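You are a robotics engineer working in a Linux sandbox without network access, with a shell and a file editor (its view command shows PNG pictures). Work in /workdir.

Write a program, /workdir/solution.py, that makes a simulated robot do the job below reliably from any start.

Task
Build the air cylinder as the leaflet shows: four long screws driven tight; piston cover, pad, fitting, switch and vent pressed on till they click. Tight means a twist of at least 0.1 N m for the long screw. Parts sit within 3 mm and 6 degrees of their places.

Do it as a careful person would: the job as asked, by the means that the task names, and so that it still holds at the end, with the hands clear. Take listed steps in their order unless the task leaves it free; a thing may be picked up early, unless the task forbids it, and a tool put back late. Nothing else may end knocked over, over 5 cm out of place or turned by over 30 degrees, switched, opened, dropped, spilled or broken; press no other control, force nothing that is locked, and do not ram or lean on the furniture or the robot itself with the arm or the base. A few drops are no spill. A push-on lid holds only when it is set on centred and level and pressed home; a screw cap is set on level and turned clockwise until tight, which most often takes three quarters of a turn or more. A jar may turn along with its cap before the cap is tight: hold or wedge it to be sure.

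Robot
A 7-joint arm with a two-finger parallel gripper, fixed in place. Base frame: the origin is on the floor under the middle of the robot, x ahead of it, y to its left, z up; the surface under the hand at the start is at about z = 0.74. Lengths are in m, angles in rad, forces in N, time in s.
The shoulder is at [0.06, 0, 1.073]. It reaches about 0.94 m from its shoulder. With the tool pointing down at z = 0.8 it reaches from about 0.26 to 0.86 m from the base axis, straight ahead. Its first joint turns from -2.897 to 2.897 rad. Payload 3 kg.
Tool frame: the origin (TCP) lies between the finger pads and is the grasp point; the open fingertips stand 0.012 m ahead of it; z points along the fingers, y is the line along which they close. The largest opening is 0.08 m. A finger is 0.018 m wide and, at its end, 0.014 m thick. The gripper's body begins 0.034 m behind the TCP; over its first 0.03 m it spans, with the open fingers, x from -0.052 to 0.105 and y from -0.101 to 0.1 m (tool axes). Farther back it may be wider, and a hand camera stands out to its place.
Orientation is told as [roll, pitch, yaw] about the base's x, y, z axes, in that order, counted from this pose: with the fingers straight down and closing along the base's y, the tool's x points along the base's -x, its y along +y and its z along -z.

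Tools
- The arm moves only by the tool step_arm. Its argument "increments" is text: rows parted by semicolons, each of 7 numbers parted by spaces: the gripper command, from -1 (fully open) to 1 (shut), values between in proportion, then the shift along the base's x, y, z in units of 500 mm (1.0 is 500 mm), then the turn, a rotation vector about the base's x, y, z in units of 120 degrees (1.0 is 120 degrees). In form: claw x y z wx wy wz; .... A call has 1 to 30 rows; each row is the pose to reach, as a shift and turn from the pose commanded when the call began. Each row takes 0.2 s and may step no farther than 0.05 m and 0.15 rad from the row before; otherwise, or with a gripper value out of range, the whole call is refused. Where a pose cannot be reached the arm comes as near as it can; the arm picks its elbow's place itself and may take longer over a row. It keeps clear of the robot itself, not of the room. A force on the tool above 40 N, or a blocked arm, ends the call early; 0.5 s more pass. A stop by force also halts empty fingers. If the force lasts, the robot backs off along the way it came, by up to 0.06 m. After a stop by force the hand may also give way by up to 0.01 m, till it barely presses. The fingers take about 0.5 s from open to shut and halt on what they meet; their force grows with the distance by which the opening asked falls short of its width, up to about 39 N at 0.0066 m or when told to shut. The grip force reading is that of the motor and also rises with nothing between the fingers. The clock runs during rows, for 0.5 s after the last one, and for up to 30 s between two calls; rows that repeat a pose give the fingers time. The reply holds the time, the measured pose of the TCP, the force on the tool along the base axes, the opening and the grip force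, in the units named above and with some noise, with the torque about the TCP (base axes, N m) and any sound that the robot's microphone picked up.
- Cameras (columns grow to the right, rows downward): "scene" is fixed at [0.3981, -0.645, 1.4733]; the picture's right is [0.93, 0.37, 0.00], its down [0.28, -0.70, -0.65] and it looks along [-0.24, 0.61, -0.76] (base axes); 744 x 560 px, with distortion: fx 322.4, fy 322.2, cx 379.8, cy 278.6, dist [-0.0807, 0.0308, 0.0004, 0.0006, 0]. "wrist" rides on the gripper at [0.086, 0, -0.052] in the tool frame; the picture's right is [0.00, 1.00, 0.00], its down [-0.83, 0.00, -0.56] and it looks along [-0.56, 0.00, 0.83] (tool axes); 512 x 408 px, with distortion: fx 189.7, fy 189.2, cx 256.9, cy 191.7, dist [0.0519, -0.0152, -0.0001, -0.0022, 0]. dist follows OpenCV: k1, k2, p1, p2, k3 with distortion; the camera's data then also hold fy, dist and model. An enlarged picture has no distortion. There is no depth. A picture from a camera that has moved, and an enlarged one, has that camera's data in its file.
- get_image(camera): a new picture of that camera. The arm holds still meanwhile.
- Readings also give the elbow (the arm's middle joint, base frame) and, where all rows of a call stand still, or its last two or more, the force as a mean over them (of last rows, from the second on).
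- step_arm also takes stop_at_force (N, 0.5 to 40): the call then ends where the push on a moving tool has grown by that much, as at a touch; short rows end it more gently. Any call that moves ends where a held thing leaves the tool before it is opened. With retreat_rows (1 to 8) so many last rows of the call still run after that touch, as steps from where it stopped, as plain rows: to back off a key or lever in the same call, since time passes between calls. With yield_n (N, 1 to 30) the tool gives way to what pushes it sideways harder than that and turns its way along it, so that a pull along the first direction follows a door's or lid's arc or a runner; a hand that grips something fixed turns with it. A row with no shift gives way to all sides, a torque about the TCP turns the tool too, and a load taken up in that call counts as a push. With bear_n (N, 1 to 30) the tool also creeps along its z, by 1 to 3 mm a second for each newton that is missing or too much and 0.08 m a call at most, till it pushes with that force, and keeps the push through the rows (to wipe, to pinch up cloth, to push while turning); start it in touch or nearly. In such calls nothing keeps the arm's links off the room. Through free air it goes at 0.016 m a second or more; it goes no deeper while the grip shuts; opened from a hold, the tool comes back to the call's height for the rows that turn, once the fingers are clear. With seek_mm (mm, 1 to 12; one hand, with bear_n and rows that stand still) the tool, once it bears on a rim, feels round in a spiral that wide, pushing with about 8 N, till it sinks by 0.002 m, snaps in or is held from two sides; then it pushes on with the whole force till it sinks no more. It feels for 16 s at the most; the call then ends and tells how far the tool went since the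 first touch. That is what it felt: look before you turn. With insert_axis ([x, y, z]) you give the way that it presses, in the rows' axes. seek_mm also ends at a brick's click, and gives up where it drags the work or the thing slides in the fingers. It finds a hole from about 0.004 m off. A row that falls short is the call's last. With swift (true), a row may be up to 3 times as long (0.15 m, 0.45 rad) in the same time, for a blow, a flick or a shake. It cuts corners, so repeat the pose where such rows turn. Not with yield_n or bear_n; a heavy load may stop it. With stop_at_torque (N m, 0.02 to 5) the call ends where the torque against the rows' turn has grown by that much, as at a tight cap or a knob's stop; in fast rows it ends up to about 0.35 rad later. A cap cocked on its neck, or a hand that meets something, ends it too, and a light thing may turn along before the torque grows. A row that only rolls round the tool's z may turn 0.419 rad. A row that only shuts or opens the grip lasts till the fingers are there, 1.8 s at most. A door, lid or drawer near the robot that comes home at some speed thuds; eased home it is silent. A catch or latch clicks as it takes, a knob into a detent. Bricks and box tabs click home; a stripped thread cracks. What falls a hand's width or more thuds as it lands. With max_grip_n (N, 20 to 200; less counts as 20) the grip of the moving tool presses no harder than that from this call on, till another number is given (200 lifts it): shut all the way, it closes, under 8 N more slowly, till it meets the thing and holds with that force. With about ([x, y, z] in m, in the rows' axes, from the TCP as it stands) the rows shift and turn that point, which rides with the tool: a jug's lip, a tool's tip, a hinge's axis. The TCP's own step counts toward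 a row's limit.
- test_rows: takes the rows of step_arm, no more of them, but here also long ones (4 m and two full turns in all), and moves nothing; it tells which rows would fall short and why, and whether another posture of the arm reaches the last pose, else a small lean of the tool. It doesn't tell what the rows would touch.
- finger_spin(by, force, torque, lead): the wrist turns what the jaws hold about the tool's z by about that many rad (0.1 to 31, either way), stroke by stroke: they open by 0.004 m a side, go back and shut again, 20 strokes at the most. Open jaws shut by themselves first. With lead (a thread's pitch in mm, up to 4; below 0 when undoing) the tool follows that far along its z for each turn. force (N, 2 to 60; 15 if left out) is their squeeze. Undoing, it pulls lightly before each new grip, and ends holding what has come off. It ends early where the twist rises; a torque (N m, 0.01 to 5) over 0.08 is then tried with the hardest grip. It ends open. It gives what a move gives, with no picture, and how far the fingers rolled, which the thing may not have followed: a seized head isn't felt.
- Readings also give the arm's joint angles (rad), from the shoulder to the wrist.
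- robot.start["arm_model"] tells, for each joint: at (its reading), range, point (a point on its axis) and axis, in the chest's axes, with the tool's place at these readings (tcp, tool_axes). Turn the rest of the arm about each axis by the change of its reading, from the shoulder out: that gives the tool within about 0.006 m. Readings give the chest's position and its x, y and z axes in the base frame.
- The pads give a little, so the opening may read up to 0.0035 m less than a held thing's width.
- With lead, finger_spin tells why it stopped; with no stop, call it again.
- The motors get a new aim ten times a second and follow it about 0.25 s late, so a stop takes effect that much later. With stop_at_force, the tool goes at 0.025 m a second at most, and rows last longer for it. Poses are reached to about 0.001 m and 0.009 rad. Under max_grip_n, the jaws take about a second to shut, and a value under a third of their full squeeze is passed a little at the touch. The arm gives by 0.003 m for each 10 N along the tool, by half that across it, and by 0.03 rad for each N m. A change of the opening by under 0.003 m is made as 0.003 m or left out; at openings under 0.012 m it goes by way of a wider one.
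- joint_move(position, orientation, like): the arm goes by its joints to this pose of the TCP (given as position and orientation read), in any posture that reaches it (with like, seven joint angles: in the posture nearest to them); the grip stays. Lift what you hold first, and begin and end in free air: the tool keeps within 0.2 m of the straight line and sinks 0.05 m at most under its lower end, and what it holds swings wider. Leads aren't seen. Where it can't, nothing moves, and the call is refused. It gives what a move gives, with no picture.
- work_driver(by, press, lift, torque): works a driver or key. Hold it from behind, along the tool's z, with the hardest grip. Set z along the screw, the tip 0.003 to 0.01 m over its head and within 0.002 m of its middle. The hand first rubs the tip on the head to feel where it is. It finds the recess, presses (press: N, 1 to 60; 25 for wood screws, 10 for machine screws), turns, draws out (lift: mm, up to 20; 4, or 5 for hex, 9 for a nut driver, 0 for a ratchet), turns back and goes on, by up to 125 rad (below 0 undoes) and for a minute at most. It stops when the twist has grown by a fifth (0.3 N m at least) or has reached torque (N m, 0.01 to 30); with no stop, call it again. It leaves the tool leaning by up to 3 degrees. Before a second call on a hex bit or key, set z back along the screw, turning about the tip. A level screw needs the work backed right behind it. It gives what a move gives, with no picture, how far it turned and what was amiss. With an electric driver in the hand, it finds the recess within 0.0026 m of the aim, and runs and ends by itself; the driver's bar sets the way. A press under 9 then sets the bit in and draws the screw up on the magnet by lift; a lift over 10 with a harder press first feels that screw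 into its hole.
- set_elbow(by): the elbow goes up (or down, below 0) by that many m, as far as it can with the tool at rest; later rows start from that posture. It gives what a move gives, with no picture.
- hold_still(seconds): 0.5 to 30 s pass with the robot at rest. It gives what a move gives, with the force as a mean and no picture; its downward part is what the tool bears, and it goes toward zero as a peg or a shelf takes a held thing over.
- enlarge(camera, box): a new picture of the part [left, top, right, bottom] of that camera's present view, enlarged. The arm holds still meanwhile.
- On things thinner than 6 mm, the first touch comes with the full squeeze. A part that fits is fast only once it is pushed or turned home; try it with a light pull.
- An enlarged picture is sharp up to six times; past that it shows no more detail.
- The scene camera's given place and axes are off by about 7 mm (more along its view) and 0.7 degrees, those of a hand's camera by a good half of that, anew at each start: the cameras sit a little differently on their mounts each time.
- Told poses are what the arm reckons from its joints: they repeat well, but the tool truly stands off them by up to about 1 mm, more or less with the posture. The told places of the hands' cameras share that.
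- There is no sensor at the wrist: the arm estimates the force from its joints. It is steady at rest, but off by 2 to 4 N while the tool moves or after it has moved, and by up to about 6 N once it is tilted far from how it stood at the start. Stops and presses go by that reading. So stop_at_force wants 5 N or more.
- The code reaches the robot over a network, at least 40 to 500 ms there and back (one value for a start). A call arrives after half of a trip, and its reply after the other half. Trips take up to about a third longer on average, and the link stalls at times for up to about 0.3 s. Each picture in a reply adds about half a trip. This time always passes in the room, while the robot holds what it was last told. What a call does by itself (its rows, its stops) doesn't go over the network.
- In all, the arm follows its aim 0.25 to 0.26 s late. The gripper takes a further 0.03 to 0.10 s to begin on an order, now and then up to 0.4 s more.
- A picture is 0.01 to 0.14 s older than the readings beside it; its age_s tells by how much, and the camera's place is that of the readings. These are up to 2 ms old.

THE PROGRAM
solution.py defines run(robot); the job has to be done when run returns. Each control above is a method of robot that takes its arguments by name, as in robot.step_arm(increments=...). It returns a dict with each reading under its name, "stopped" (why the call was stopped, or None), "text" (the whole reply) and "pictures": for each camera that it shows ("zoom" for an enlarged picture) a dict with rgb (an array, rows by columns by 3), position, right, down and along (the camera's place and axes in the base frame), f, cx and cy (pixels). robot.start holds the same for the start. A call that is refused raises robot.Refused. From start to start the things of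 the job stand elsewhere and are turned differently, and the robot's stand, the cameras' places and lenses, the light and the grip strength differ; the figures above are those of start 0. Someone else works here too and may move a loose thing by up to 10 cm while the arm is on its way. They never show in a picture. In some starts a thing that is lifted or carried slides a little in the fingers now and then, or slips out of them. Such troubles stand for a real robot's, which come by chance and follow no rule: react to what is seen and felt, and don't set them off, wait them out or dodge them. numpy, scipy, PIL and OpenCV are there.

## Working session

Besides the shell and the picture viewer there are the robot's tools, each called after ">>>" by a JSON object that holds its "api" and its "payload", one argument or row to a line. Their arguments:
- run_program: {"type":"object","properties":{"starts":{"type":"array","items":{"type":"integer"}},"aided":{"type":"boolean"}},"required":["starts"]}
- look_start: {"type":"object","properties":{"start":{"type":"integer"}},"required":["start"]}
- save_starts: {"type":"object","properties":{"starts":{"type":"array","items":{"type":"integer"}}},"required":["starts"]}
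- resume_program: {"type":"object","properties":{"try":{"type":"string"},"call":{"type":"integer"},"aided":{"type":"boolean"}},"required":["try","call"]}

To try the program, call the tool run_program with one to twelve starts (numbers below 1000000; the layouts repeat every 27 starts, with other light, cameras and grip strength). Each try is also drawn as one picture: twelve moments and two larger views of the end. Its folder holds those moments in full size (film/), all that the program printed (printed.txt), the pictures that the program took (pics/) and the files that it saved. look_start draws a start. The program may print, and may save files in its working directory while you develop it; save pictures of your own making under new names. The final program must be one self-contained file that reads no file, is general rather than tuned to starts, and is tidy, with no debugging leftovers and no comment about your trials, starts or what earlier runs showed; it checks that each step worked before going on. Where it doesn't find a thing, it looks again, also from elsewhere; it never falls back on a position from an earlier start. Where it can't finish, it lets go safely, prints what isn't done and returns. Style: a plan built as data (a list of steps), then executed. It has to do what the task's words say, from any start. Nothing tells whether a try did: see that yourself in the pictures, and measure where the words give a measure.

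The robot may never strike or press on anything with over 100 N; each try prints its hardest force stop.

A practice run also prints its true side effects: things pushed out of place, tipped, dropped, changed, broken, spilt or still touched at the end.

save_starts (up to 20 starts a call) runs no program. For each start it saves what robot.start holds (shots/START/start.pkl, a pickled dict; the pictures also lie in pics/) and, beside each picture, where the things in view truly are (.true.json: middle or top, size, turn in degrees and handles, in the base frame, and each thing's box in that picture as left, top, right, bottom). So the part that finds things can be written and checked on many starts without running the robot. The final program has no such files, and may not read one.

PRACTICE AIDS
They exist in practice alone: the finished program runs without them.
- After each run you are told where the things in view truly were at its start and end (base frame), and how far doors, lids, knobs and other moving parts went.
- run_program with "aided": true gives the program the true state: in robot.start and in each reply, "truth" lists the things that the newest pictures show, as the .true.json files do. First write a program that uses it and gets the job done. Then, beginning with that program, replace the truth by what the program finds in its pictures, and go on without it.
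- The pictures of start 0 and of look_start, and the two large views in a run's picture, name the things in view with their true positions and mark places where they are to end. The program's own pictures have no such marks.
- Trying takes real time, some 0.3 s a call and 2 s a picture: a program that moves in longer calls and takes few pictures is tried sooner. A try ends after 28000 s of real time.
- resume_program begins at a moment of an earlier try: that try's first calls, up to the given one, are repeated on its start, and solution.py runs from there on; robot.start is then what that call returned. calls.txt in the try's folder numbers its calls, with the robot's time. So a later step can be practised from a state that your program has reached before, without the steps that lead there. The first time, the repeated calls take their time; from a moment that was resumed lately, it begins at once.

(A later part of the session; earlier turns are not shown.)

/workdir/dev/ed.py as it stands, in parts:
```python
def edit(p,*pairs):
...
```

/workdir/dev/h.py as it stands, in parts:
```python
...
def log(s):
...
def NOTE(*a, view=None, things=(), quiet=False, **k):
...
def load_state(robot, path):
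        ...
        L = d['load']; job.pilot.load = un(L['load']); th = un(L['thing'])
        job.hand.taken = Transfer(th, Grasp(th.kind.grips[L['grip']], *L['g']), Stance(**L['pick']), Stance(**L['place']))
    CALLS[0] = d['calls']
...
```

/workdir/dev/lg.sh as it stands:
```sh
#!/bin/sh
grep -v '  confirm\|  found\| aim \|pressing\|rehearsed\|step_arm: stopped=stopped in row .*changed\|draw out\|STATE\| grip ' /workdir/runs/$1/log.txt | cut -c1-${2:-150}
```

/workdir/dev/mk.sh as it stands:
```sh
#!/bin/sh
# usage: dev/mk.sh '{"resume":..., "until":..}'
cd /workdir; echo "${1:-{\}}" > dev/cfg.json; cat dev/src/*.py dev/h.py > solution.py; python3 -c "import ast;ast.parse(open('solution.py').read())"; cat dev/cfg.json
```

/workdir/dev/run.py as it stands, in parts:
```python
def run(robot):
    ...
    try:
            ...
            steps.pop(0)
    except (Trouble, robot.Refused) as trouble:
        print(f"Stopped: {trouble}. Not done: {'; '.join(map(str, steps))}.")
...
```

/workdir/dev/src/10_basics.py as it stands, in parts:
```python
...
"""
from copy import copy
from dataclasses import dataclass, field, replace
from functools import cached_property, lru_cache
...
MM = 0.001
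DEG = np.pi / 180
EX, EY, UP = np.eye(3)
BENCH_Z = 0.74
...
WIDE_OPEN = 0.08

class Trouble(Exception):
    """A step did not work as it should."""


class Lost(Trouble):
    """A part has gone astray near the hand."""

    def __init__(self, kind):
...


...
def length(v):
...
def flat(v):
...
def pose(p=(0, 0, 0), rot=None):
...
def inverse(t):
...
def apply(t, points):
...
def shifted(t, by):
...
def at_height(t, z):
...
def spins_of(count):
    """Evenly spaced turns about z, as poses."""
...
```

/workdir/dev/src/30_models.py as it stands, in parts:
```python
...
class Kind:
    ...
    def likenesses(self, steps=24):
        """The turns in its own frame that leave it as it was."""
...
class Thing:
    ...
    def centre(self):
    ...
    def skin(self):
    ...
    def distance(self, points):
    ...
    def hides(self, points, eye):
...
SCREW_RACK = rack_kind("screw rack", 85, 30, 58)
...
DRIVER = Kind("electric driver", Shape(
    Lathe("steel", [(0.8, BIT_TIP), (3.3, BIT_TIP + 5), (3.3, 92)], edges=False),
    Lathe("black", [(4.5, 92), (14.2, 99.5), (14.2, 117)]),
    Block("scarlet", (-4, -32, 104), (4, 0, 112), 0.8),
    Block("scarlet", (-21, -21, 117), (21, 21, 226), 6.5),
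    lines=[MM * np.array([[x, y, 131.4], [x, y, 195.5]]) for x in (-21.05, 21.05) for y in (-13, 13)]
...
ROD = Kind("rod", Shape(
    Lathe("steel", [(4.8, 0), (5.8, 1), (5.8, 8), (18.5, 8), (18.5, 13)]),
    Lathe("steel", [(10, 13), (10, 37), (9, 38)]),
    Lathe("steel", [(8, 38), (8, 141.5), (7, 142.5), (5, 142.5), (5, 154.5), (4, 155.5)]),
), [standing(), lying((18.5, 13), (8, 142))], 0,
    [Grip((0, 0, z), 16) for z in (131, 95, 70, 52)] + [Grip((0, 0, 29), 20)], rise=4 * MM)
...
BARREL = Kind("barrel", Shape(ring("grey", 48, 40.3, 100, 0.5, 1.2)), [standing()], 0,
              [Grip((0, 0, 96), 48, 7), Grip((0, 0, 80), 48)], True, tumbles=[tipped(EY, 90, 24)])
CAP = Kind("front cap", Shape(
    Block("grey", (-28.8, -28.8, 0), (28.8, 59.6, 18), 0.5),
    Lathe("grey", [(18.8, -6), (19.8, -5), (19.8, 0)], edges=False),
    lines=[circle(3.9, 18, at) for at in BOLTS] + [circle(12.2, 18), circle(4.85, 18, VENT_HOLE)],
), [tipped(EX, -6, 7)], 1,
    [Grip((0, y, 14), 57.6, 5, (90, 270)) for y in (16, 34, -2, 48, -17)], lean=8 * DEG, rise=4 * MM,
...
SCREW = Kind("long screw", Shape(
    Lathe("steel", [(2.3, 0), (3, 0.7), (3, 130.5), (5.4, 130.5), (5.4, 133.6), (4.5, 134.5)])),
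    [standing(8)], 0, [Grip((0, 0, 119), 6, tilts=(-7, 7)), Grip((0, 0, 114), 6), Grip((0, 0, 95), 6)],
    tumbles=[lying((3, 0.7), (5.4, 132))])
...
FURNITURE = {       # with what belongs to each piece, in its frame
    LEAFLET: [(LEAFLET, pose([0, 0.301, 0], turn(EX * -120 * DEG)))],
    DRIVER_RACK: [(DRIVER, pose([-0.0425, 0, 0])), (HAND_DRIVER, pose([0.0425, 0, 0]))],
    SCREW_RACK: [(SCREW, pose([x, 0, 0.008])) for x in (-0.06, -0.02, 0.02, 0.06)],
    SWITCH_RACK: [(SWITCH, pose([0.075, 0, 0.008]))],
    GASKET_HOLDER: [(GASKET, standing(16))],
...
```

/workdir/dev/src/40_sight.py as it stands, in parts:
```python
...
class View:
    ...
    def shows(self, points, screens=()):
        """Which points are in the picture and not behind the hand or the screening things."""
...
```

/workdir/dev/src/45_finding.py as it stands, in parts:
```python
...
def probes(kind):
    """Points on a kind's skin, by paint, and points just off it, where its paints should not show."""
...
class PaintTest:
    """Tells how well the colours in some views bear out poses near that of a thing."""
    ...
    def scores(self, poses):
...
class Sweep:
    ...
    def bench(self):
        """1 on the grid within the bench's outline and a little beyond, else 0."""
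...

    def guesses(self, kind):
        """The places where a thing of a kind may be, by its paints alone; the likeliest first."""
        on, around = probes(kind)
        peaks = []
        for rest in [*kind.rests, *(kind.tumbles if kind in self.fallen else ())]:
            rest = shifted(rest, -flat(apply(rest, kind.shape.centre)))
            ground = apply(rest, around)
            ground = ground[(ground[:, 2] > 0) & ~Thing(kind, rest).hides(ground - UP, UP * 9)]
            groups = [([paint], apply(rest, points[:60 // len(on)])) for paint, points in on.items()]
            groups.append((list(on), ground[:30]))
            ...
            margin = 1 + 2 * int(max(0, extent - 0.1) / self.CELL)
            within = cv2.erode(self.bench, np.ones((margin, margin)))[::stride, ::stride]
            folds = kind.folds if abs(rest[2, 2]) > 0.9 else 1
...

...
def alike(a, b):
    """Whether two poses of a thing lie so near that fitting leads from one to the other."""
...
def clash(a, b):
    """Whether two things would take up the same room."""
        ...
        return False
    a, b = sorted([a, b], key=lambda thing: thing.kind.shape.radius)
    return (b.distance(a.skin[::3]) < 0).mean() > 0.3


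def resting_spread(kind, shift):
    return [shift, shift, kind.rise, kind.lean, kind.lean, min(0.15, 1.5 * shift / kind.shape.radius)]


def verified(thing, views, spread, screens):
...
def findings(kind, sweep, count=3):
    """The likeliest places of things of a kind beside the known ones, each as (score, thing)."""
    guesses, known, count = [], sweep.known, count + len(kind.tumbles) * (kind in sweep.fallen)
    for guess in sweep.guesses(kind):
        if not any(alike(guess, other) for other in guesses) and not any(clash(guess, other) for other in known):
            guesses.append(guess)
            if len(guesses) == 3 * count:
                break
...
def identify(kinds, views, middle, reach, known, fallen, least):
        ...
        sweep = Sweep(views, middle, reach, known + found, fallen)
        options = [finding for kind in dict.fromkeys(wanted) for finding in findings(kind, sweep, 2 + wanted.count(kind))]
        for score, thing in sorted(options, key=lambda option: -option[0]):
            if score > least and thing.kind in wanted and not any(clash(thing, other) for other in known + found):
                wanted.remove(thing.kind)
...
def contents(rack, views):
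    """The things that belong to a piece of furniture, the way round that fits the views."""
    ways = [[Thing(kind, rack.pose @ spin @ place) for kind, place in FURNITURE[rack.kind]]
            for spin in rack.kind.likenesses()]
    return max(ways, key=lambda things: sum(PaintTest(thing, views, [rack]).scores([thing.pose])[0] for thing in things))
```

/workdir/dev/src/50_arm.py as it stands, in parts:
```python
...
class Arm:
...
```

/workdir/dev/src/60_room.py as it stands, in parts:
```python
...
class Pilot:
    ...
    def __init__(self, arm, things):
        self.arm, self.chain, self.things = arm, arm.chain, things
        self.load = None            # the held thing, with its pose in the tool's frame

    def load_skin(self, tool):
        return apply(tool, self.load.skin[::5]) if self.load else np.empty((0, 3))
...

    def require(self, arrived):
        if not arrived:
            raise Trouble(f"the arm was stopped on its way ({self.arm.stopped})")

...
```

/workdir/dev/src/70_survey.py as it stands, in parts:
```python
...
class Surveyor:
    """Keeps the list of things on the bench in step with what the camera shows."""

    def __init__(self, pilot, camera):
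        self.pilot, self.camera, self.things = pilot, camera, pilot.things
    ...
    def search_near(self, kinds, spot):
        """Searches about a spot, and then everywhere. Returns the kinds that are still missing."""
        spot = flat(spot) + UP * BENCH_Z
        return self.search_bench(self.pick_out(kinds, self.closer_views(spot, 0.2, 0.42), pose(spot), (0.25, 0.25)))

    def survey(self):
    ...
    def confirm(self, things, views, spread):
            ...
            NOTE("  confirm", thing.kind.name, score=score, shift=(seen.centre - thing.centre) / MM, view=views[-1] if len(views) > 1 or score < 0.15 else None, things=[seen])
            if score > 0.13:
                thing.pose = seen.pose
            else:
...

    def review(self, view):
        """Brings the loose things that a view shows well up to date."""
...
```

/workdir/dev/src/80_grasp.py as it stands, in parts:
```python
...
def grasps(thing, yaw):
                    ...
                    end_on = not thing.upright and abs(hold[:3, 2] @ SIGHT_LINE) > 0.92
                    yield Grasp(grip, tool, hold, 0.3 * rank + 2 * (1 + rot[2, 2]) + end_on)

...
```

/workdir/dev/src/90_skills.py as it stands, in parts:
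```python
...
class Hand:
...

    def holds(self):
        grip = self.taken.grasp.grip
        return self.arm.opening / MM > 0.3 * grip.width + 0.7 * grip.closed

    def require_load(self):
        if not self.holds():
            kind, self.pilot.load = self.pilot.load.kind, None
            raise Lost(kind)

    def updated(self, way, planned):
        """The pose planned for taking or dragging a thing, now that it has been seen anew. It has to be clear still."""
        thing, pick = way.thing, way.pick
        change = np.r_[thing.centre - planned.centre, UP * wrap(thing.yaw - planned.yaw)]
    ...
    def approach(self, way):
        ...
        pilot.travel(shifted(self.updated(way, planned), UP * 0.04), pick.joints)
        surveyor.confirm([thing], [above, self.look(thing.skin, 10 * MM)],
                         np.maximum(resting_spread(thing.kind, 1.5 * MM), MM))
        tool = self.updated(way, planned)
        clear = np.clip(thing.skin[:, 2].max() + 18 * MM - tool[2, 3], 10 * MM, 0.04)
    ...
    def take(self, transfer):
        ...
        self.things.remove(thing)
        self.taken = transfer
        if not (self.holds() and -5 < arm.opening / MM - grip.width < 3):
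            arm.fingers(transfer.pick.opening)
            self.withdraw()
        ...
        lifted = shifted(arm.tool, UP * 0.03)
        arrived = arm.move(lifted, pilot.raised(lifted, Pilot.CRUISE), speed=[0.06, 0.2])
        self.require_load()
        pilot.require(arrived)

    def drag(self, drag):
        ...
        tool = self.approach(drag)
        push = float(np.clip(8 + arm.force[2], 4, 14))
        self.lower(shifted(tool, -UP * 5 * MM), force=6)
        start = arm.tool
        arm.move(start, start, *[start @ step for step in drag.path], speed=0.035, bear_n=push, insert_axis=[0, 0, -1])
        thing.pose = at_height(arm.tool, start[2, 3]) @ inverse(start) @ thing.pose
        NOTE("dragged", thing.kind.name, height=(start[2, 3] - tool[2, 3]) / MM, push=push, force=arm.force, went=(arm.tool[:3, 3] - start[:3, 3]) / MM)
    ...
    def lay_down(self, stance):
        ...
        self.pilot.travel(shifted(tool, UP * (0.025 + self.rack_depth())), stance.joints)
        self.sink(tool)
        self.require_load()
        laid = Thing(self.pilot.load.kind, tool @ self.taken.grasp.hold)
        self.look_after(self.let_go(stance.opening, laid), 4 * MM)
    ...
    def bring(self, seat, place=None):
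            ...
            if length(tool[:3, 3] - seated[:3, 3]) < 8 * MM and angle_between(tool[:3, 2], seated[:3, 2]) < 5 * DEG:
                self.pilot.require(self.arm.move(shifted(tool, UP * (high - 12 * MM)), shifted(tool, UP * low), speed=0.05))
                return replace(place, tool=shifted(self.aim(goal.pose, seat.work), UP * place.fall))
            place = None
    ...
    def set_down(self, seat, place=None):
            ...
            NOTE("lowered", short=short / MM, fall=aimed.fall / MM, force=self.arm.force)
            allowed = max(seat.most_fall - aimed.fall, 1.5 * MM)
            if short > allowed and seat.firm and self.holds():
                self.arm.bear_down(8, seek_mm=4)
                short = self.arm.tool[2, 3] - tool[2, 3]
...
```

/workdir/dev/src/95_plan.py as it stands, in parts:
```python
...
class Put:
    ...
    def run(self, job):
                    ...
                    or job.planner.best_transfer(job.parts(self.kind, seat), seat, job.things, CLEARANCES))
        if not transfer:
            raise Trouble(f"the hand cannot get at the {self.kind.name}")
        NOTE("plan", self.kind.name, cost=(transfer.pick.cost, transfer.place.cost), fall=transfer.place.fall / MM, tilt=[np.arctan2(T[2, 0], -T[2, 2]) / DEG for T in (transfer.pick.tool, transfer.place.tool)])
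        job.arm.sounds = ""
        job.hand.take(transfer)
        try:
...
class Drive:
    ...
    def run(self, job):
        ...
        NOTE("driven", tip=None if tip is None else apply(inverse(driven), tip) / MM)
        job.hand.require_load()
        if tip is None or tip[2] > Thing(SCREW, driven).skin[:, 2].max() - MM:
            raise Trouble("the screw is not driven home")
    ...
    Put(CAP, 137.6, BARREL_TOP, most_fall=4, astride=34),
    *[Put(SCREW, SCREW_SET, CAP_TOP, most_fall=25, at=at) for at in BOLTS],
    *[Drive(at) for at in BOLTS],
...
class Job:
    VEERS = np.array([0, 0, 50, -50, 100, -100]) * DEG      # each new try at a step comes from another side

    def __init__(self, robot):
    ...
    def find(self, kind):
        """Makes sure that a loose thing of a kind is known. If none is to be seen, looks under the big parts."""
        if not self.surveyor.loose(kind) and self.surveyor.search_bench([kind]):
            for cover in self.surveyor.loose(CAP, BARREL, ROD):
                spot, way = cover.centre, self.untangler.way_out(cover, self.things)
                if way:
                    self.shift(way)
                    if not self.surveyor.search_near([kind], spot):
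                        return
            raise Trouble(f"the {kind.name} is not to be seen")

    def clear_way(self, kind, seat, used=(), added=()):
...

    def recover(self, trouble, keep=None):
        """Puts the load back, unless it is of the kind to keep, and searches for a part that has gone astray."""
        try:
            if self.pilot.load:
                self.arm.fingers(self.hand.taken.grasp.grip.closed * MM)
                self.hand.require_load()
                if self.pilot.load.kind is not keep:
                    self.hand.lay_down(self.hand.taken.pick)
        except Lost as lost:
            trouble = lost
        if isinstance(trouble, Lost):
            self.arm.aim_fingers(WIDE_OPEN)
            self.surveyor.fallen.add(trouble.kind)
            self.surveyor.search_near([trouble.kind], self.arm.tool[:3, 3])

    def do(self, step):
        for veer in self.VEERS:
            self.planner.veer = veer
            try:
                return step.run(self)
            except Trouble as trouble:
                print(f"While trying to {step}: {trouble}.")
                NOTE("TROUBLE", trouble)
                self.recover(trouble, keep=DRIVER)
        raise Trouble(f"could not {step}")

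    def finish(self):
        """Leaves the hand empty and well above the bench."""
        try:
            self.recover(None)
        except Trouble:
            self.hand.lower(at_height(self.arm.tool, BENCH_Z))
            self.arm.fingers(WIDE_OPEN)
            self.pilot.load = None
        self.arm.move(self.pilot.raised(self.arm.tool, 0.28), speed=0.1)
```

```bash
cd /workdir; dev/lg.sh 032_start69 | tail -60 | cut -c1-170; echo; dev/lg.sh 032_start31 | head -50
```

```text
 152.8 lowered short=1.18 fall=0.00 force=[0.20 0.50 3.80]
 155.1 locate switch score=0.65 off=[0.11 0.03 0.06] lean=0.63 yaw=0.20 shift=[0.92 -0.22 -0.11] #12
 161.7 touch switch height=0.41 force=[0.90 -0.20 3.60]
 164.0    step_arm: stopped=None F=[-3.40 -0.90 19.40] heard=snap
 165.4 plan rod cost=[0.00 0.01] fall=0.00 tilt=[0.00 0.01]
 182.7 lowered short=0.24 fall=0.00 force=[1.30 -1.30 -1.40]
 185.0 locate rod score=0.54 off=[0.11 -0.30 -0.21] lean=0.10 yaw=0.00 shift=[0.23 0.23 -0.13] #16
 185.0 plan seal cost=[0.03 3.35] fall=111.30 tilt=[0.00 0.01]
 203.0 lowered short=0.17 fall=111.30 force=[0.60 -0.60 2.40]
 204.0    step_arm: stopped=None F=[0.60 -0.60 2.30] heard=thud
 205.4 locate seal score=0.72 off=[0.43 -0.31 -0.07] lean=0.19 yaw=0.00 shift=[-0.01 -0.11 0.06] #20
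 205.4 plan magnet cost=[0.87 3.11] fall=103.30 tilt=[0.00 0.01]
 222.3 lowered short=-0.19 fall=103.30 force=[0.50 -0.20 2.70]
 223.2    step_arm: stopped=None F=[0.50 -0.30 2.90] heard=thud
 224.6 locate magnet score=0.51 off=[-0.02 0.09 -0.67] lean=0.10 yaw=0.00 shift=[-0.35 0.03 0.22] #24
 224.6 plan seal cost=[0.23 2.87] fall=95.30 tilt=[0.00 0.01]
 242.6 lowered short=0.59 fall=95.30 force=[0.20 -0.30 0.90]
 245.3 locate seal score=0.75 off=[0.18 -0.23 0.08] lean=0.29 yaw=0.00 shift=[-0.15 -0.14 0.05] #28
 245.3 plan piston cover cost=[0.62 2.59] fall=85.82 tilt=[5.00 5.01]
 262.4 lowered short=-0.02 fall=85.82 force=[1.00 -1.00 2.00]
 263.3    step_arm: stopped=None F=[1.00 -1.10 2.00] heard=thud
 264.7 locate piston cover score=0.79 off=[0.58 -0.09 0.10] lean=0.21 yaw=0.00 shift=[-0.03 -0.18 0.22] #32
 272.7 touch piston cover height=1.15 force=[1.80 -0.80 3.40]
 275.0    step_arm: stopped=None F=[-3.20 -3.10 24.00] heard=snap
 276.8 plan spring cost=[0.01 2.12] fall=50.30 tilt=[0.00 0.01]
 300.7 lowered short=-0.54 fall=50.30 force=[1.20 -1.50 1.50]
 303.0 locate spring score=0.51 off=[-0.04 -0.33 0.39] lean=0.19 yaw=0.00 shift=[0.49 -0.21 -0.48] #36
 303.0 plan bumper cost=[0.02 1.51] fall=29.80 tilt=[0.00 0.01]
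 321.8 lowered short=0.37 fall=29.80 force=[1.00 -0.80 1.30]
 324.3 locate bumper score=0.45 off=[-0.54 0.19 0.37] lean=0.33 yaw=0.00 shift=[0.47 -0.03 -0.88] #40
 324.3 plan barrel cost=[0.01 1.40] fall=26.39 tilt=[5.00 5.01]
 343.6 lowered short=-1.08 fall=26.39 force=[-0.20 -1.00 0.90]
 345.9 locate barrel score=0.60 off=[0.56 0.03 1.24] lean=0.71 yaw=0.00 shift=[0.33 -0.15 -0.48] #44
 345.9 plan front cap cost=[0.98 0.06] fall=0.00 tilt=[35.00 35.01]
 364.8 lowered short=0.71 fall=0.00 force=[0.10 -0.60 1.70]
 367.1 locate front cap score=0.81 off=[0.11 -0.24 1.01] lean=0.16 yaw=-0.30 shift=[0.21 0.33 -0.44] #48
 367.1 plan long screw cost=[0.01 1.19] fall=19.10 tilt=[0.00 0.01]
 390.8 lowered short=0.21 fall=19.10 force=[0.50 -0.40 2.00]
 393.2 locate long screw score=0.87 off=[0.03 -0.17 -0.28] lean=0.12 yaw=0.00 shift=[0.20 0.18 -0.20] #52
 393.2 plan long screw cost=[0.15 1.25] fall=19.10 tilt=[0.00 0.01]
 419.3 lowered short=0.14 fall=19.10 force=[0.10 -2.20 2.40]
 421.6 locate long screw score=0.49 off=[-0.04 -0.02 -0.38] lean=0.29 yaw=0.00 shift=[0.25 -0.09 0.26] #56
 421.6 plan long screw cost=[0.18 1.28] fall=19.58 tilt=[-10.00 -9.99]
 446.8 lowered short=-0.04 fall=19.58 force=[-0.10 -0.20 2.50]
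 449.1 locate long screw score=0.86 off=[-0.05 -0.08 -0.40] lean=0.34 yaw=0.00 shift=[0.19 0.41 0.21] #60
 449.1 plan long screw cost=[0.39 1.25] fall=20.78 tilt=[-20.00 -19.99]
 461.0 TROUBLE the long screw has gone astray 
 502.5 TROUBLE the hand cannot get at the long screw 
 502.5 TROUBLE the hand cannot get at the long screw 
 502.5 TROUBLE the hand cannot get at the long screw 
 502.5 TROUBLE the hand cannot get at the long screw 
 502.5 TROUBLE the hand cannot get at the long screw 
 502.5 Traceback (most recent call last):
  File "solution.py", line 2457, in run
    job.do(step)
    ~~~~~~^^^^^^
  File "solution.py", line 2373, in do
    raise Trouble(f"could not {step}")
<run_path>.Trouble: could not put the long screw in its place


  60.1 found: fixture, switch rack, switch, leaflet, leaflet, screw rack, long screw, long screw, long screw, long screw, cap holder, driver rack, ele
  60.1 making room for seal 
  60.1 Transfer barrel cost=0.00 opening=62.00 tilt=0.00
  88.8 making room for seal 
  88.8 Transfer seal cost=1.96 opening=47.30 tilt=-15.00
 115.2 making room for wiper 
 115.2 Drag wiper cost=4.36 opening=80.00 tilt=25.00
 140.7    step_arm: stopped=stopped in row 15: the force on the tool passed its limit at F=[-0.20 -0.70 1.40] stops so far=1, the hardest at 40 N
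 140.7 dragged wiper height=0.30 push=9.90 force=[-0.20 -0.70 1.40] went=[-38.30 69.20 -2.00]
 142.1    step_arm: stopped=None F=[-0.10 -1.70 0.40] stops so far=1, the hardest at 40 N
 142.1 plan gasket cost=[0.91 0.76] fall=5.00 tilt=[-0.00 0.01]
 150.2    step_arm: stopped=None F=[0.50 -1.60 0.30] stops so far=1, the hardest at 40 N
 153.8    joint_move: stopped=None F=[0.60 -0.20 1.00] stops so far=1, the hardest at 40 N
 153.8   nearby fitting here=0.27 there=0.27 shift=[0.74 -0.24 -0.12]
 156.4    step_arm: stopped=None F=[1.50 -0.30 0.80] stops so far=1, the hardest at 40 N
 157.9    step_arm: stopped=None F=[1.50 -0.90 1.40] stops so far=1, the hardest at 40 N
 159.1    step_arm: stopped=None F=[1.00 -1.30 1.50] stops so far=1, the hardest at 40 N
 160.7    step_arm: stopped=None F=[0.90 -1.30 1.70] stops so far=1, the hardest at 40 N
 162.7    step_arm: stopped=None F=[0.50 -1.50 -0.10] stops so far=1, the hardest at 40 N
 164.1    joint_move: stopped=None F=[0.40 0.50 2.00] stops so far=1, the hardest at 40 N
 165.5    step_arm: stopped=None F=[0.40 -2.20 1.30] stops so far=1, the hardest at 40 N
 167.1    step_arm: stopped=None F=[1.50 -0.60 1.20] stops so far=1, the hardest at 40 N
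 168.2    step_arm: stopped=None F=[-0.30 -0.50 0.40] stops so far=1, the hardest at 40 N
 169.5    step_arm: stopped=None F=[-0.30 -0.50 1.60] stops so far=1, the hardest at 40 N
 169.5 lowered short=-0.71 fall=5.00 force=[-0.30 -0.50 1.60]
 170.8    step_arm: stopped=None F=[-1.00 -1.10 1.20] stops so far=1, the hardest at 40 N
 172.2    step_arm: stopped=None F=[1.00 -0.10 0.10] stops so far=1, the hardest at 40 N
 172.2 locate gasket score=0.77 off=[0.04 0.12 -0.68] lean=0.06 yaw=0.00 shift=[-0.22 -0.15 -0.07] #7
 172.2 plan fitting cost=[2.30 1.91] fall=6.07 tilt=[-20.61 69.99]
 175.9    step_arm: stopped=None F=[0.50 -0.40 1.40] stops so far=1, the hardest at 40 N
 180.1    joint_move: stopped=None F=[-0.10 -1.70 1.40] stops so far=1, the hardest at 40 N
 180.1   nearby spring here=0.25 there=0.19 shift=[-83.03 25.26 -0.32]
 182.6    step_arm: stopped=None F=[0.90 -0.80 -0.80] stops so far=1, the hardest at 40 N
 182.6   nearby fitting here=0.25 there=0.25 shift=[1.23 0.24 0.76]
 184.7    step_arm: stopped=None F=[1.10 -0.10 0.80] stops so far=1, the hardest at 40 N
 186.2    step_arm: stopped=None F=[-0.40 -0.90 -1.20] stops so far=1, the hardest at 40 N
 187.2    step_arm: stopped=None F=[-0.10 -1.10 3.00] stops so far=1, the hardest at 40 N
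 189.4    step_arm: stopped=None F=[0.10 -1.90 0.70] stops so far=1, the hardest at 40 N
 197.7    joint_move: stopped=None F=[1.80 -1.10 2.40] stops so far=1, the hardest at 40 N
 199.3    step_arm: stopped=None F=[2.80 -1.50 2.50] stops so far=1, the hardest at 40 N
 201.2    step_arm: stopped=None F=[1.60 -0.30 3.30] stops so far=1, the hardest at 40 N
 203.7    joint_move: stopped=None F=[1.70 -3.10 2.00] stops so far=1, the hardest at 40 N
 206.2    joint_move: stopped=None F=[1.10 -1.00 1.10] stops so far=1, the hardest at 40 N
 207.8    step_arm: stopped=None F=[-1.10 -2.10 1.30] stops so far=1, the hardest at 40 N
 209.4    step_arm: stopped=None F=[-0.90 -2.10 1.60] stops so far=1, the hardest at 40 N
 212.5 lowered short=6.49 fall=5.49 force=[-1.70 -1.80 2.50]
 229.8    step_arm: stopped=None F=[-6.70 -1.30 9.90] the tool went since the first touch=[-0.0003, 0.0015, -0.003] stops so far=1, the hardest at 40 
 229.8 felt short=3.19 aside=[1.60 0.62 3.19] force=[-6.70 -1.30 9.90]
 230.6    step_arm: stopped=None F=[-1.00 -1.80 1.80] stops so far=1, the hardest at 40 N
 231.7    step_arm: stopped=None F=[-1.50 -1.70 0.40] stops so far=1, the hardest at 40 N
```

```bash
cd /workdir; export OMP_NUM_THREADS=1 OPENBLAS_NUM_THREADS=1; cat dev/v.py; cat > dev/c1.py <<'E'
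"""close view alone: scores of the true thing, and of the same thing where it is not"""
from v import *
import re
from multiprocessing import Pool
def cases():
    for f in sorted(glob.glob('runs/03[0-9]_*/log.txt')):
        run=f.split('/')[1]
        for l in open(f):
            m=re.search(r'confirm (.*) score=(\S+).*#(\d+)',l)
            if m: yield run,int(m.group(3)),float(m.group(2))
def work(c):
    run,n,s=c; v,th,al,tag=loadv(run,n); t=th[0]
    if v.camera[2,3]>t.centre[2]+0.2: return None
    others=[o for o in al if not(o.kind is t.kind and length(o.centre-t.centre)<0.012)]
    sp=np.maximum(resting_spread(t.kind,1.5*MM),MM)
    a=verified(t,[v],sp,others)[0]
    return t.kind.name,run,n,s,a
if __name__=='__main__':
    cv2.setNumThreads(1)
    with Pool(2) as p: R=[r for r in p.map(work,list(cases())) if r]
    for k in sorted({r[0] for r in R}):
        print(k,' '.join('%.2f'%r[4]+('(%s:%d %.2f)'%(r[1],r[2],r[3]) if r[4]<0.2 else '') for r in sorted(R,key=lambda r:r[4]) if r[0]==k))
E
python3 dev/c1.py
```

```text
"""v.py RUN n n n ... -> montage of noted views with overlays"""
from lib import *
def loadv(run,n):
    d=pickle.load(open(glob.glob(f'/workdir/runs/{run}*/v{n:03d}.pkl')[0],'rb'))
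    v=View(dict(rgb=d['rgb'],f=d['f'],cx=d['c'][0],cy=d['c'][1]),d['camera'],d['tool'],d['opening'],d['bench'])
    return v,[Thing(ALLK[k],p) for k,p in d['things']],[Thing(ALLK[k],p) for k,p in d['all']],d['tag']
def over(v,things,screens=(),scale=1):
    im=cv2.resize(v.rgb[...,::-1],None,fx=scale,fy=scale,interpolation=cv2.INTER_CUBIC)
    for i,t in enumerate(things): draw(Sighting(v,t.kind.shape,lambda x:t.pose,[o for o in [*things,*screens] if length(o.centre-t.centre)>.003 or o.kind is not t.kind]),np.zeros(1),scale,(0,0,255) if i==0 else (0,255,0),im,40)
    return im
if __name__=='__main__':
    ims=[]
    for n in sys.argv[2:]:
        v,th,al,tag=loadv(sys.argv[1],int(n)); im=over(v,th,al); cv2.putText(im,f'{n} {tag}',(4,16),0,.5,(0,255,255),1); ims.append(im)
    cv2.imwrite('/workdir/dev/show.png',mont(ims,min(len(ims),3 if len(ims)!=4 else 2)))
barrel 0.37 0.39 0.39 0.41 0.42 0.43 0.45 0.46 0.47 0.48 0.48 0.48
bumper 0.31 0.31 0.32 0.34 0.34 0.35
bush 0.27 0.35 0.35 0.35 0.36 0.36
electric driver 0.21 0.23 0.28 0.30 0.30
fitting 0.27 0.31 0.32 0.33 0.33 0.34 0.34 0.35 0.37 0.39 0.41
front cap 0.39 0.39 0.41 0.41 0.43 0.44 0.44 0.45 0.46 0.48 0.49 0.50 0.50 0.51 0.54
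gasket 0.45 0.48 0.49 0.50 0.50 0.50 0.51 0.52
long screw 0.34 0.43 0.44 0.44 0.44 0.45 0.45 0.46 0.47 0.48 0.48 0.48 0.48 0.48 0.50 0.51 0.51 0.52 0.52 0.53 0.54 0.54 0.55 0.55
magnet 0.36 0.37 0.40 0.48 0.49 0.53
pad 0.32 0.35 0.36 0.36 0.37 0.40 0.42 0.47 0.48 0.49
piston cover 0.35 0.37 0.38 0.40 0.40 0.40
rod 0.26 0.27 0.37 0.38 0.39 0.39 0.41 0.42 0.43 0.44 0.46 0.46
seal 0.02(032_start125:18 0.18) 0.47 0.47 0.48 0.49 0.49 0.50 0.51 0.52 0.53 0.53 0.54 0.55 0.55
spring 0.05(032_start59:37 0.22) 0.24 0.29 0.29 0.29 0.30 0.30 0.32 0.33 0.34
switch 0.39 0.43 0.48 0.49 0.57 0.59
vent 0.36 0.36 0.37 0.38 0.38 0.38 0.39 0.39 0.39 0.40
wiper 0.24 0.24 0.32 0.33 0.34 0.39
```

```bash
cd /workdir; cat > dev/e1.py <<'E'
import sys; sys.path.insert(0,'dev')
from ed import edit
edit('10_basics.py',
('''class Trouble(Exception):
    """A step did not work as it should."""
''','''class Trouble(Exception):
    """A step did not work as it should."""


class DeadEnd(Exception):
    """There is no way to go on with the job."""
'''))
edit('45_finding.py',
('''    def guesses(self, kind):
        """The places where a thing of a kind may be, by its paints alone; the likeliest first."""
        on, around = probes(kind)
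        peaks = []
        for rest in [*kind.rests, *(kind.tumbles if kind in self.fallen else ())]:
            rest = shifted(rest, -flat(apply(rest, kind.shape.centre)))
            ground = apply(rest, around)
            ground = ground[(ground[:, 2] > 0) & ~Thing(kind, rest).hides(ground - UP, UP * 9)]
''','''    def ledges(self):
        """The level tops of the known things, each as its height above the bench and its cells on the grid."""
        for thing in self.known:
            for block in thing.kind.shape.solids:
                if isinstance(block, Block) and thing.upright and block.half[:2].min() > 0.022:
                    corners = apply(inverse(self.corner) @ thing.pose,
                                    block.centre + block.half * [[-1, -1, 1], [1, -1, 1], [1, 1, 1], [-1, 1, 1]])
                    cells = cv2.fillConvexPoly(0 * self.bench, (corners[:, :2] / self.CELL).astype(np.int32), 1)
                    if cells.any():
                        yield corners[:, 2].mean(), cells

    def guesses(self, kind):
        """The places where a thing of a kind may be, by its paints alone; the likeliest first."""
        on, around = probes(kind)
        rests, floors, peaks = list(kind.rests), [(0.0, self.bench)], []
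        if kind in self.fallen:
            rests += kind.tumbles
            floors += self.ledges()
        for rest, (floor, cells) in product(rests, floors):
            rest = shifted(rest, UP * floor - flat(apply(rest, kind.shape.centre)))
            ground = apply(rest, around)
            ground = ground[(ground[:, 2] > floor) & ~Thing(kind, rest).hides(ground - UP, UP * 9)]
'''),
('''within = cv2.erode(self.bench, np.ones((margin, margin)))[::stride, ::stride]''',
 '''within = cv2.erode(cells, np.ones((margin, margin)))[::stride, ::stride]'''),
('''    a, b = sorted([a, b], key=lambda thing: thing.kind.shape.radius)
    return (b.distance(a.skin[::3]) < 0).mean() > 0.3
''','''    a, b = sorted([a, b], key=lambda thing: thing.kind.shape.radius)
    return (b.distance(a.skin[::3]) < 0).mean() > 0.3


def contents(rack, spin):
    """The things that belong to a piece of furniture, as they stand if it is turned by a spin."""
    return [Thing(kind, rack.pose @ spin @ place) for kind, place in FURNITURE.get(rack.kind, [])]
'''),
('''    guesses, known, count = [], sweep.known, count + len(kind.tumbles) * (kind in sweep.fallen)
    for guess in sweep.guesses(kind):
''','''    guesses, known, count = [], sweep.known, count + len(kind.tumbles) * (kind in sweep.fallen)
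    racked = [thing for rack in known if rack.kind in FURNITURE for spin in rack.kind.likenesses()
              for thing in contents(rack, spin) if thing.kind is kind and kind.grips]
    for guess in chain(racked, sweep.guesses(kind)):
'''),
)
E
grep -n "chain" dev/src/45_finding.py | head; cat dev/ed.py
```

```text
def edit(p,*pairs):
    p='/workdir/dev/src/'+p; s=open(p).read()
    for a,b in pairs:
        assert s.count(a)==1,(p,s.count(a),a)
        s=s.replace(a,b)
    open(p,'w').write(s)
```

```bash
cd /workdir; cat > dev/e1.py <<'E'
import sys; sys.path.insert(0,'dev')
from ed import edit
edit('10_basics.py',
('''class Lost(Trouble):''','''class DeadEnd(Exception):
    """There is no way to go on with the job."""


class Lost(Trouble):'''))
edit('45_finding.py',
('''    def guesses(self, kind):
        """The places where a thing of a kind may be, by its paints alone; the likeliest first."""
        on, around = probes(kind)
        peaks = []
        for rest in [*kind.rests, *(kind.tumbles if kind in self.fallen else ())]:
            rest = shifted(rest, -flat(apply(rest, kind.shape.centre)))
            ground = apply(rest, around)
            ground = ground[(ground[:, 2] > 0) & ~Thing(kind, rest).hides(ground - UP, UP * 9)]
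''','''    def ledges(self):
        """The level tops of the known things, each as its height above the bench and its cells on the grid."""
        for thing in self.known:
            for block in thing.kind.shape.solids:
                if isinstance(block, Block) and thing.upright and block.half[:2].min() > 0.022:
                    corners = apply(inverse(self.corner) @ thing.pose,
                                    block.centre + block.half * [[-1, -1, 1], [1, -1, 1], [1, 1, 1], [-1, 1, 1]])
                    cells = cv2.fillConvexPoly(0 * self.bench, (corners[:, :2] / self.CELL).astype(np.int32), 1)
                    if cells.any():
                        yield corners[:, 2].mean(), cells

    def guesses(self, kind):
        """The places where a thing of a kind may be, by its paints alone; the likeliest first."""
        on, around = probes(kind)
        rests, floors, peaks = list(kind.rests), [(0.0, self.bench)], []
        if kind in self.fallen:
            rests += kind.tumbles
            floors += self.ledges()
        for rest, (floor, cells) in product(rests, floors):
            rest = shifted(rest, UP * floor - flat(apply(rest, kind.shape.centre)))
            ground = apply(rest, around)
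            ground = ground[(ground[:, 2] > floor) & ~Thing(kind, rest).hides(ground - UP, UP * 9)]
'''),
('''within = cv2.erode(self.bench, np.ones((margin, margin)))[::stride, ::stride]''',
 '''within = cv2.erode(cells, np.ones((margin, margin)))[::stride, ::stride]'''),
('''    return (b.distance(a.skin[::3]) < 0).mean() > 0.3
''','''    return (b.distance(a.skin[::3]) < 0).mean() > (0.5 if b.kind is SCREW_RACK and a.kind is SCREW else 0.3)


def fillings(rack):
    """The things that belong to a piece of furniture, for each way round that it may stand."""
    return [[Thing(kind, rack.pose @ spin @ place) for kind, place in FURNITURE.get(rack.kind, [])]
            for spin in spins_of(rack.kind.folds)]
'''),
('''    for guess in sweep.guesses(kind):
        if not any(alike(guess, other) for other in guesses) and not any(clash(guess, other) for other in known):
            guesses.append(guess)
            if len(guesses) == 3 * count:
                break
''','''    racked = [thing for rack in known for filling in fillings(rack) for thing in filling if thing.kind is kind]
    for guess in [*racked, *sweep.guesses(kind)]:
        if not any(alike(guess, other) for other in guesses) and not any(clash(guess, other) for other in known):
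            guesses.append(guess)
            if len(guesses) == 3 * count + len(racked):
                break
'''),
('''        options = [finding for kind in dict.fromkeys(wanted) for finding in findings(kind, sweep, 2 + wanted.count(kind))]
''','''        options = [finding for kind in dict.fromkeys(wanted)
                   for finding in findings(kind, sweep, 2 + wanted.count(kind))]
'''),
('''    ways = [[Thing(kind, rack.pose @ spin @ place) for kind, place in FURNITURE[rack.kind]]
            for spin in rack.kind.likenesses()]
    return max(ways, key=lambda things: sum(PaintTest(thing, views, [rack]).scores([thing.pose])[0] for thing in things))
''','''    return max(fillings(rack),
               key=lambda things: sum(PaintTest(thing, views, [rack]).scores([thing.pose])[0] for thing in things))
'''))
edit('60_room.py',
('''        self.load = None            # the held thing, with its pose in the tool's frame
''','''        self.load = None            # the held thing, with its pose in the tool's frame
        self.grip = None            # how that is held
'''),
('''    def require(self, arrived):
        if not arrived:
''','''    def holds(self):
        return self.arm.opening / MM > 0.3 * self.grip.width + 0.7 * self.grip.closed

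    def require_load(self):
        if self.load and not self.holds():
            kind, self.load = self.load.kind, None
            raise Lost(kind)

    def require(self, arrived):
        self.require_load()
        if not arrived:
'''))
edit('70_survey.py',
('''        """Searches about a spot, and then everywhere. Returns the kinds that are still missing."""
        spot = flat(spot) + UP * BENCH_Z
        return self.search_bench(self.pick_out(kinds, self.closer_views(spot, 0.2, 0.42), pose(spot), (0.25, 0.25)))
''','''        spot = flat(spot) + UP * BENCH_Z
        self.pick_out(kinds, self.closer_views(spot, 0.2, 0.42), pose(spot), (0.25, 0.25))
'''),
('''            if score > 0.13:
''','''            if score > self.LEAST_SCORE:
'''),
('''    """Keeps the list of things on the bench in step with what the camera shows."""
''','''    """Keeps the list of things on the bench in step with what the camera shows."""
    LEAST_SCORE = 0.13              # below this a thing isn't where it was
'''),
('''    def review(self, view):''','''    def pinpoint(self, thing, earlier, close):
        """Measures a thing in a close view and, if it has not moved since, in an earlier one."""
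        spread = np.maximum(resting_spread(thing.kind, 1.5 * MM), MM)
        stayed = verified(thing, [close], spread, self.others(thing))[0] > self.LEAST_SCORE
        self.confirm([thing], [earlier, close] if stayed else [close], spread)

    def revisit(self, thing):
        """Takes a closer look at a thing and at the loose ones about it."""
        near = [other for other in self.loose() if other.distance(thing.centre) < 0.08]
        self.confirm(near, self.closer_views(thing.centre, 0.16, 0.36), [3 * MM, 3 * MM, MM, 0.03, 0.03, 0.06])

    def review(self, view):'''))
edit('80_grasp.py',
('''2 * (1 + rot[2, 2]) + end_on)''','''2 * (1 + rot[2, 2]) + 2 * end_on)'''))
edit('90_skills.py',
('''    def holds(self):
        grip = self.taken.grasp.grip
        return self.arm.opening / MM > 0.3 * grip.width + 0.7 * grip.closed

    def require_load(self):
        if not self.holds():
            kind, self.pilot.load = self.pilot.load.kind, None
            raise Lost(kind)

''',''),
('''        surveyor.confirm([thing], [above, self.look(thing.skin, 10 * MM)],
                         np.maximum(resting_spread(thing.kind, 1.5 * MM), MM))
''','''        surveyor.pinpoint(thing, above, self.look(thing.skin, 10 * MM))
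'''),
('''        self.taken = transfer
        if not (self.holds() and -5 < arm.opening / MM - grip.width < 3):
''','''        self.taken, pilot.grip = transfer, grip
        if not (pilot.holds() and -5 < arm.opening / MM - grip.width < 3):
'''),
('''        arrived = arm.move(lifted, pilot.raised(lifted, Pilot.CRUISE), speed=[0.06, 0.2])
        self.require_load()
        pilot.require(arrived)
''','''        pilot.require(arm.move(lifted, pilot.raised(lifted, Pilot.CRUISE), speed=[0.06, 0.2]))
'''),
('''        push = float(np.clip(8 + arm.force[2], 4, 14))
        self.lower(shifted(tool, -UP * 5 * MM), force=6)
        start = arm.tool
        arm.move(start, start, *[start @ step for step in drag.path], speed=0.035, bear_n=push, insert_axis=[0, 0, -1])
''','''        push = arm.force[2] + 6
        self.lower(shifted(tool, -UP * 5 * MM), force=6)
        for _ in range(4):
            if arm.force[2] < push:
                arm.move(shifted(arm.tool, -UP * MM), speed=0.015)
        start = arm.tool
        NOTE("bearing", force=arm.force)
        arm.move(*[start @ step for step in drag.path], speed=0.035, stop_at_force=20)
'''),
('''        self.sink(tool)
        self.require_load()
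''','''        self.sink(tool)
        self.pilot.require_load()
'''),
('''        self.require_load()
        load, grasp =''','''        self.pilot.require_load()
        load, grasp ='''),
('''                self.pilot.require(self.arm.move(shifted(tool, UP * (high - 12 * MM)), shifted(tool, UP * low), speed=0.05))
''','''                way_down = shifted(tool, UP * (high - 12 * MM)), shifted(tool, UP * low)
                self.pilot.require(self.arm.move(*way_down, speed=0.05))
'''),
('''            allowed = max(seat.most_fall - aimed.fall, 1.5 * MM)
            if short > allowed and seat.firm and self.holds():
''','''            allowed = np.clip(seat.most_fall - aimed.fall, 1.5 * MM, 4 * MM if seat.firm else None)
            if seat.firm and short > min(allowed, 2.5 * MM) and self.pilot.holds():
'''),
('''            self.require_load()
            if short < allowed:''','''            self.pilot.require_load()
            if short < allowed:'''))
edit('95_plan.py',
('''        if not transfer:
            raise Trouble(f"the hand cannot get at the {self.kind.name}")
        NOTE("plan"''','''        if not transfer:
            for part in job.parts(self.kind, seat)[:1]:
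                job.surveyor.revisit(part)
            raise Trouble(f"the hand cannot get at the {self.kind.name}")
        NOTE("plan"'''),
('''job.hand.require_load()
        if tip is None''','''job.pilot.require_load()
        if tip is None'''),
('most_fall=25, at=at','most_fall=30, at=at'),
('''    VEERS = np.array([0, 0, 50, -50, 100, -100]) * DEG      # each new try at a step comes from another side
''','''    VEERS = np.array([0, 0, 50, -50, 0, 100, -100, 25, -25, 0]) * DEG      # the side from which each try comes
'''),
('''        """Makes sure that a loose thing of a kind is known. If none is to be seen, looks under the big parts."""
        if not self.surveyor.loose(kind) and self.surveyor.search_bench([kind]):
            for cover in self.surveyor.loose(CAP, BARREL, ROD):
                spot, way = cover.centre, self.untangler.way_out(cover, self.things)
                if way:
                    self.shift(way)
                    if not self.surveyor.search_near([kind], spot):
                        return
            raise Trouble(f"the {kind.name} is not to be seen")
''','''        """Makes sure that a loose thing of a kind is known. If none is to be seen, looks under the front cap."""
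        surveyor = self.surveyor
        if not surveyor.loose(kind) and surveyor.search_bench([kind]):
            for cap in surveyor.loose(CAP):
                spot, way = cap.centre, self.untangler.way_out(cap, self.things)
                if way:
                    self.shift(way)
                    surveyor.search_near([kind], spot)
        if not surveyor.loose(kind):
            raise DeadEnd(f"the {kind.name} is not to be seen")
'''),
('''    def recover(self, trouble, keep=None):
        """Puts the load back, unless it is of the kind to keep, and searches for a part that has gone astray."""
        try:
            if self.pilot.load:
                self.arm.fingers(self.hand.taken.grasp.grip.closed * MM)
                self.hand.require_load()
                if self.pilot.load.kind is not keep:
                    self.hand.lay_down(self.hand.taken.pick)
        except Lost as lost:
            trouble = lost
        if isinstance(trouble, Lost):
            self.arm.aim_fingers(WIDE_OPEN)
            self.surveyor.fallen.add(trouble.kind)
            self.surveyor.search_near([trouble.kind], self.arm.tool[:3, 3])

    def do(self, step):
        for veer in self.VEERS:
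            self.planner.veer = veer
            try:
                return step.run(self)
            except Trouble as trouble:
                print(f"While trying to {step}: {trouble}.")
                NOTE("TROUBLE", trouble)
                self.recover(trouble, keep=DRIVER)
        raise Trouble(f"could not {step}")

    def finish(self):
        """Leaves the hand empty and well above the bench."""
        try:
            self.recover(None)
        except Trouble:
            self.hand.lower(at_height(self.arm.tool, BENCH_Z))
            self.arm.fingers(WIDE_OPEN)
            self.pilot.load = None
        self.arm.move(self.pilot.raised(self.arm.tool, 0.28), speed=0.1)
''','''    def recover(self, trouble):
        """Searches for a thing that has gone astray, or puts a held part back where it was taken."""
        if isinstance(trouble, Lost):
            self.arm.aim_fingers(WIDE_OPEN)
            self.surveyor.fallen.add(trouble.kind)
            self.surveyor.search_near([trouble.kind], self.arm.tool[:3, 3])
        elif self.pilot.load:
            self.arm.fingers(self.pilot.grip.closed * MM)
            self.pilot.require_load()
            if self.pilot.load.kind is not DRIVER:
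                self.hand.lay_down(self.hand.taken.pick)

    def do(self, step):
        """Carries out a step, and tries again from another side where it goes wrong."""
        last_trouble = None
        for veer in self.VEERS:
            self.planner.veer = veer
            try:
                self.recover(last_trouble)
                return step.run(self)
            except (Trouble, self.arm.robot.Refused) as trouble:
                print(f"While trying to {step}: {trouble}.")
                NOTE("TROUBLE", trouble)
                last_trouble = trouble
        raise DeadEnd(f"could not {step}")

    def finish(self):
        """Leaves the hand empty and well above the bench."""
        if self.pilot.load:
            with suppress(Trouble):
                self.hand.lay_down(self.hand.taken.pick)
        if self.pilot.load:
            self.hand.lower(at_height(self.arm.tool, BENCH_Z))
            self.arm.fingers(WIDE_OPEN)
            self.pilot.load = None
        self.arm.move(self.pilot.raised(self.arm.tool, 0.28), speed=0.1)
'''))
edit('10_basics.py',('from copy import copy\n','from contextlib import suppress\nfrom copy import copy\n'))
E
python3 dev/e1.py; sed -i 's/    except (Trouble, robot.Refused) as trouble:/    except DeadEnd as trouble:/' dev/run.py; cat dev/run.py
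sed -i "s/job.hand.taken = Transfer(th, Grasp(th.kind.grips\[L\['grip'\]\], \*L\['g'\]), Stance(\*\*L\['pick'\]), Stance(\*\*L\['place'\]))/&; job.pilot.grip = job.hand.taken.grasp.grip/" dev/h.py; grep -n "pilot.grip" dev/h.py; grep -n "self.require_load\|self.holds\|hand.require_load" dev/src/*.py
```

```text
def run(robot):
    job, steps = Job(robot), list(PLAN)
    try:
        while steps:
            job.do(steps[0])
            steps.pop(0)
    except DeadEnd as trouble:
        print(f"Stopped: {trouble}. Not done: {'; '.join(map(str, steps))}.")
    job.finish()
    if not steps:
        print("The air cylinder is built.")
57:        job.hand.taken = Transfer(th, Grasp(th.kind.grips[L['grip']], *L['g']), Stance(**L['pick']), Stance(**L['place'])); job.pilot.grip = job.hand.taken.grasp.grip
dev/src/60_room.py:119:        if self.load and not self.holds():
dev/src/60_room.py:124:        self.require_load()
```

```bash
cd /workdir; export OMP_NUM_THREADS=1 OPENBLAS_NUM_THREADS=1; timeout 500 python3 dev/p1.py 1 4; dev/mk.sh '{}'
```

```text
1 49s (24s); driver 0.3 t-10
4 72s [aside barrel 0.0/0.0 by 636]; [aside seal 2.0/0.1 by 440]; [DRAG wiper 6.4 op80 t25 by [-97.  26.] tw 0]; (46s); itting 3.3/1.9 t-21/70 f4 3s; driver 0.0 t0
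{}
```

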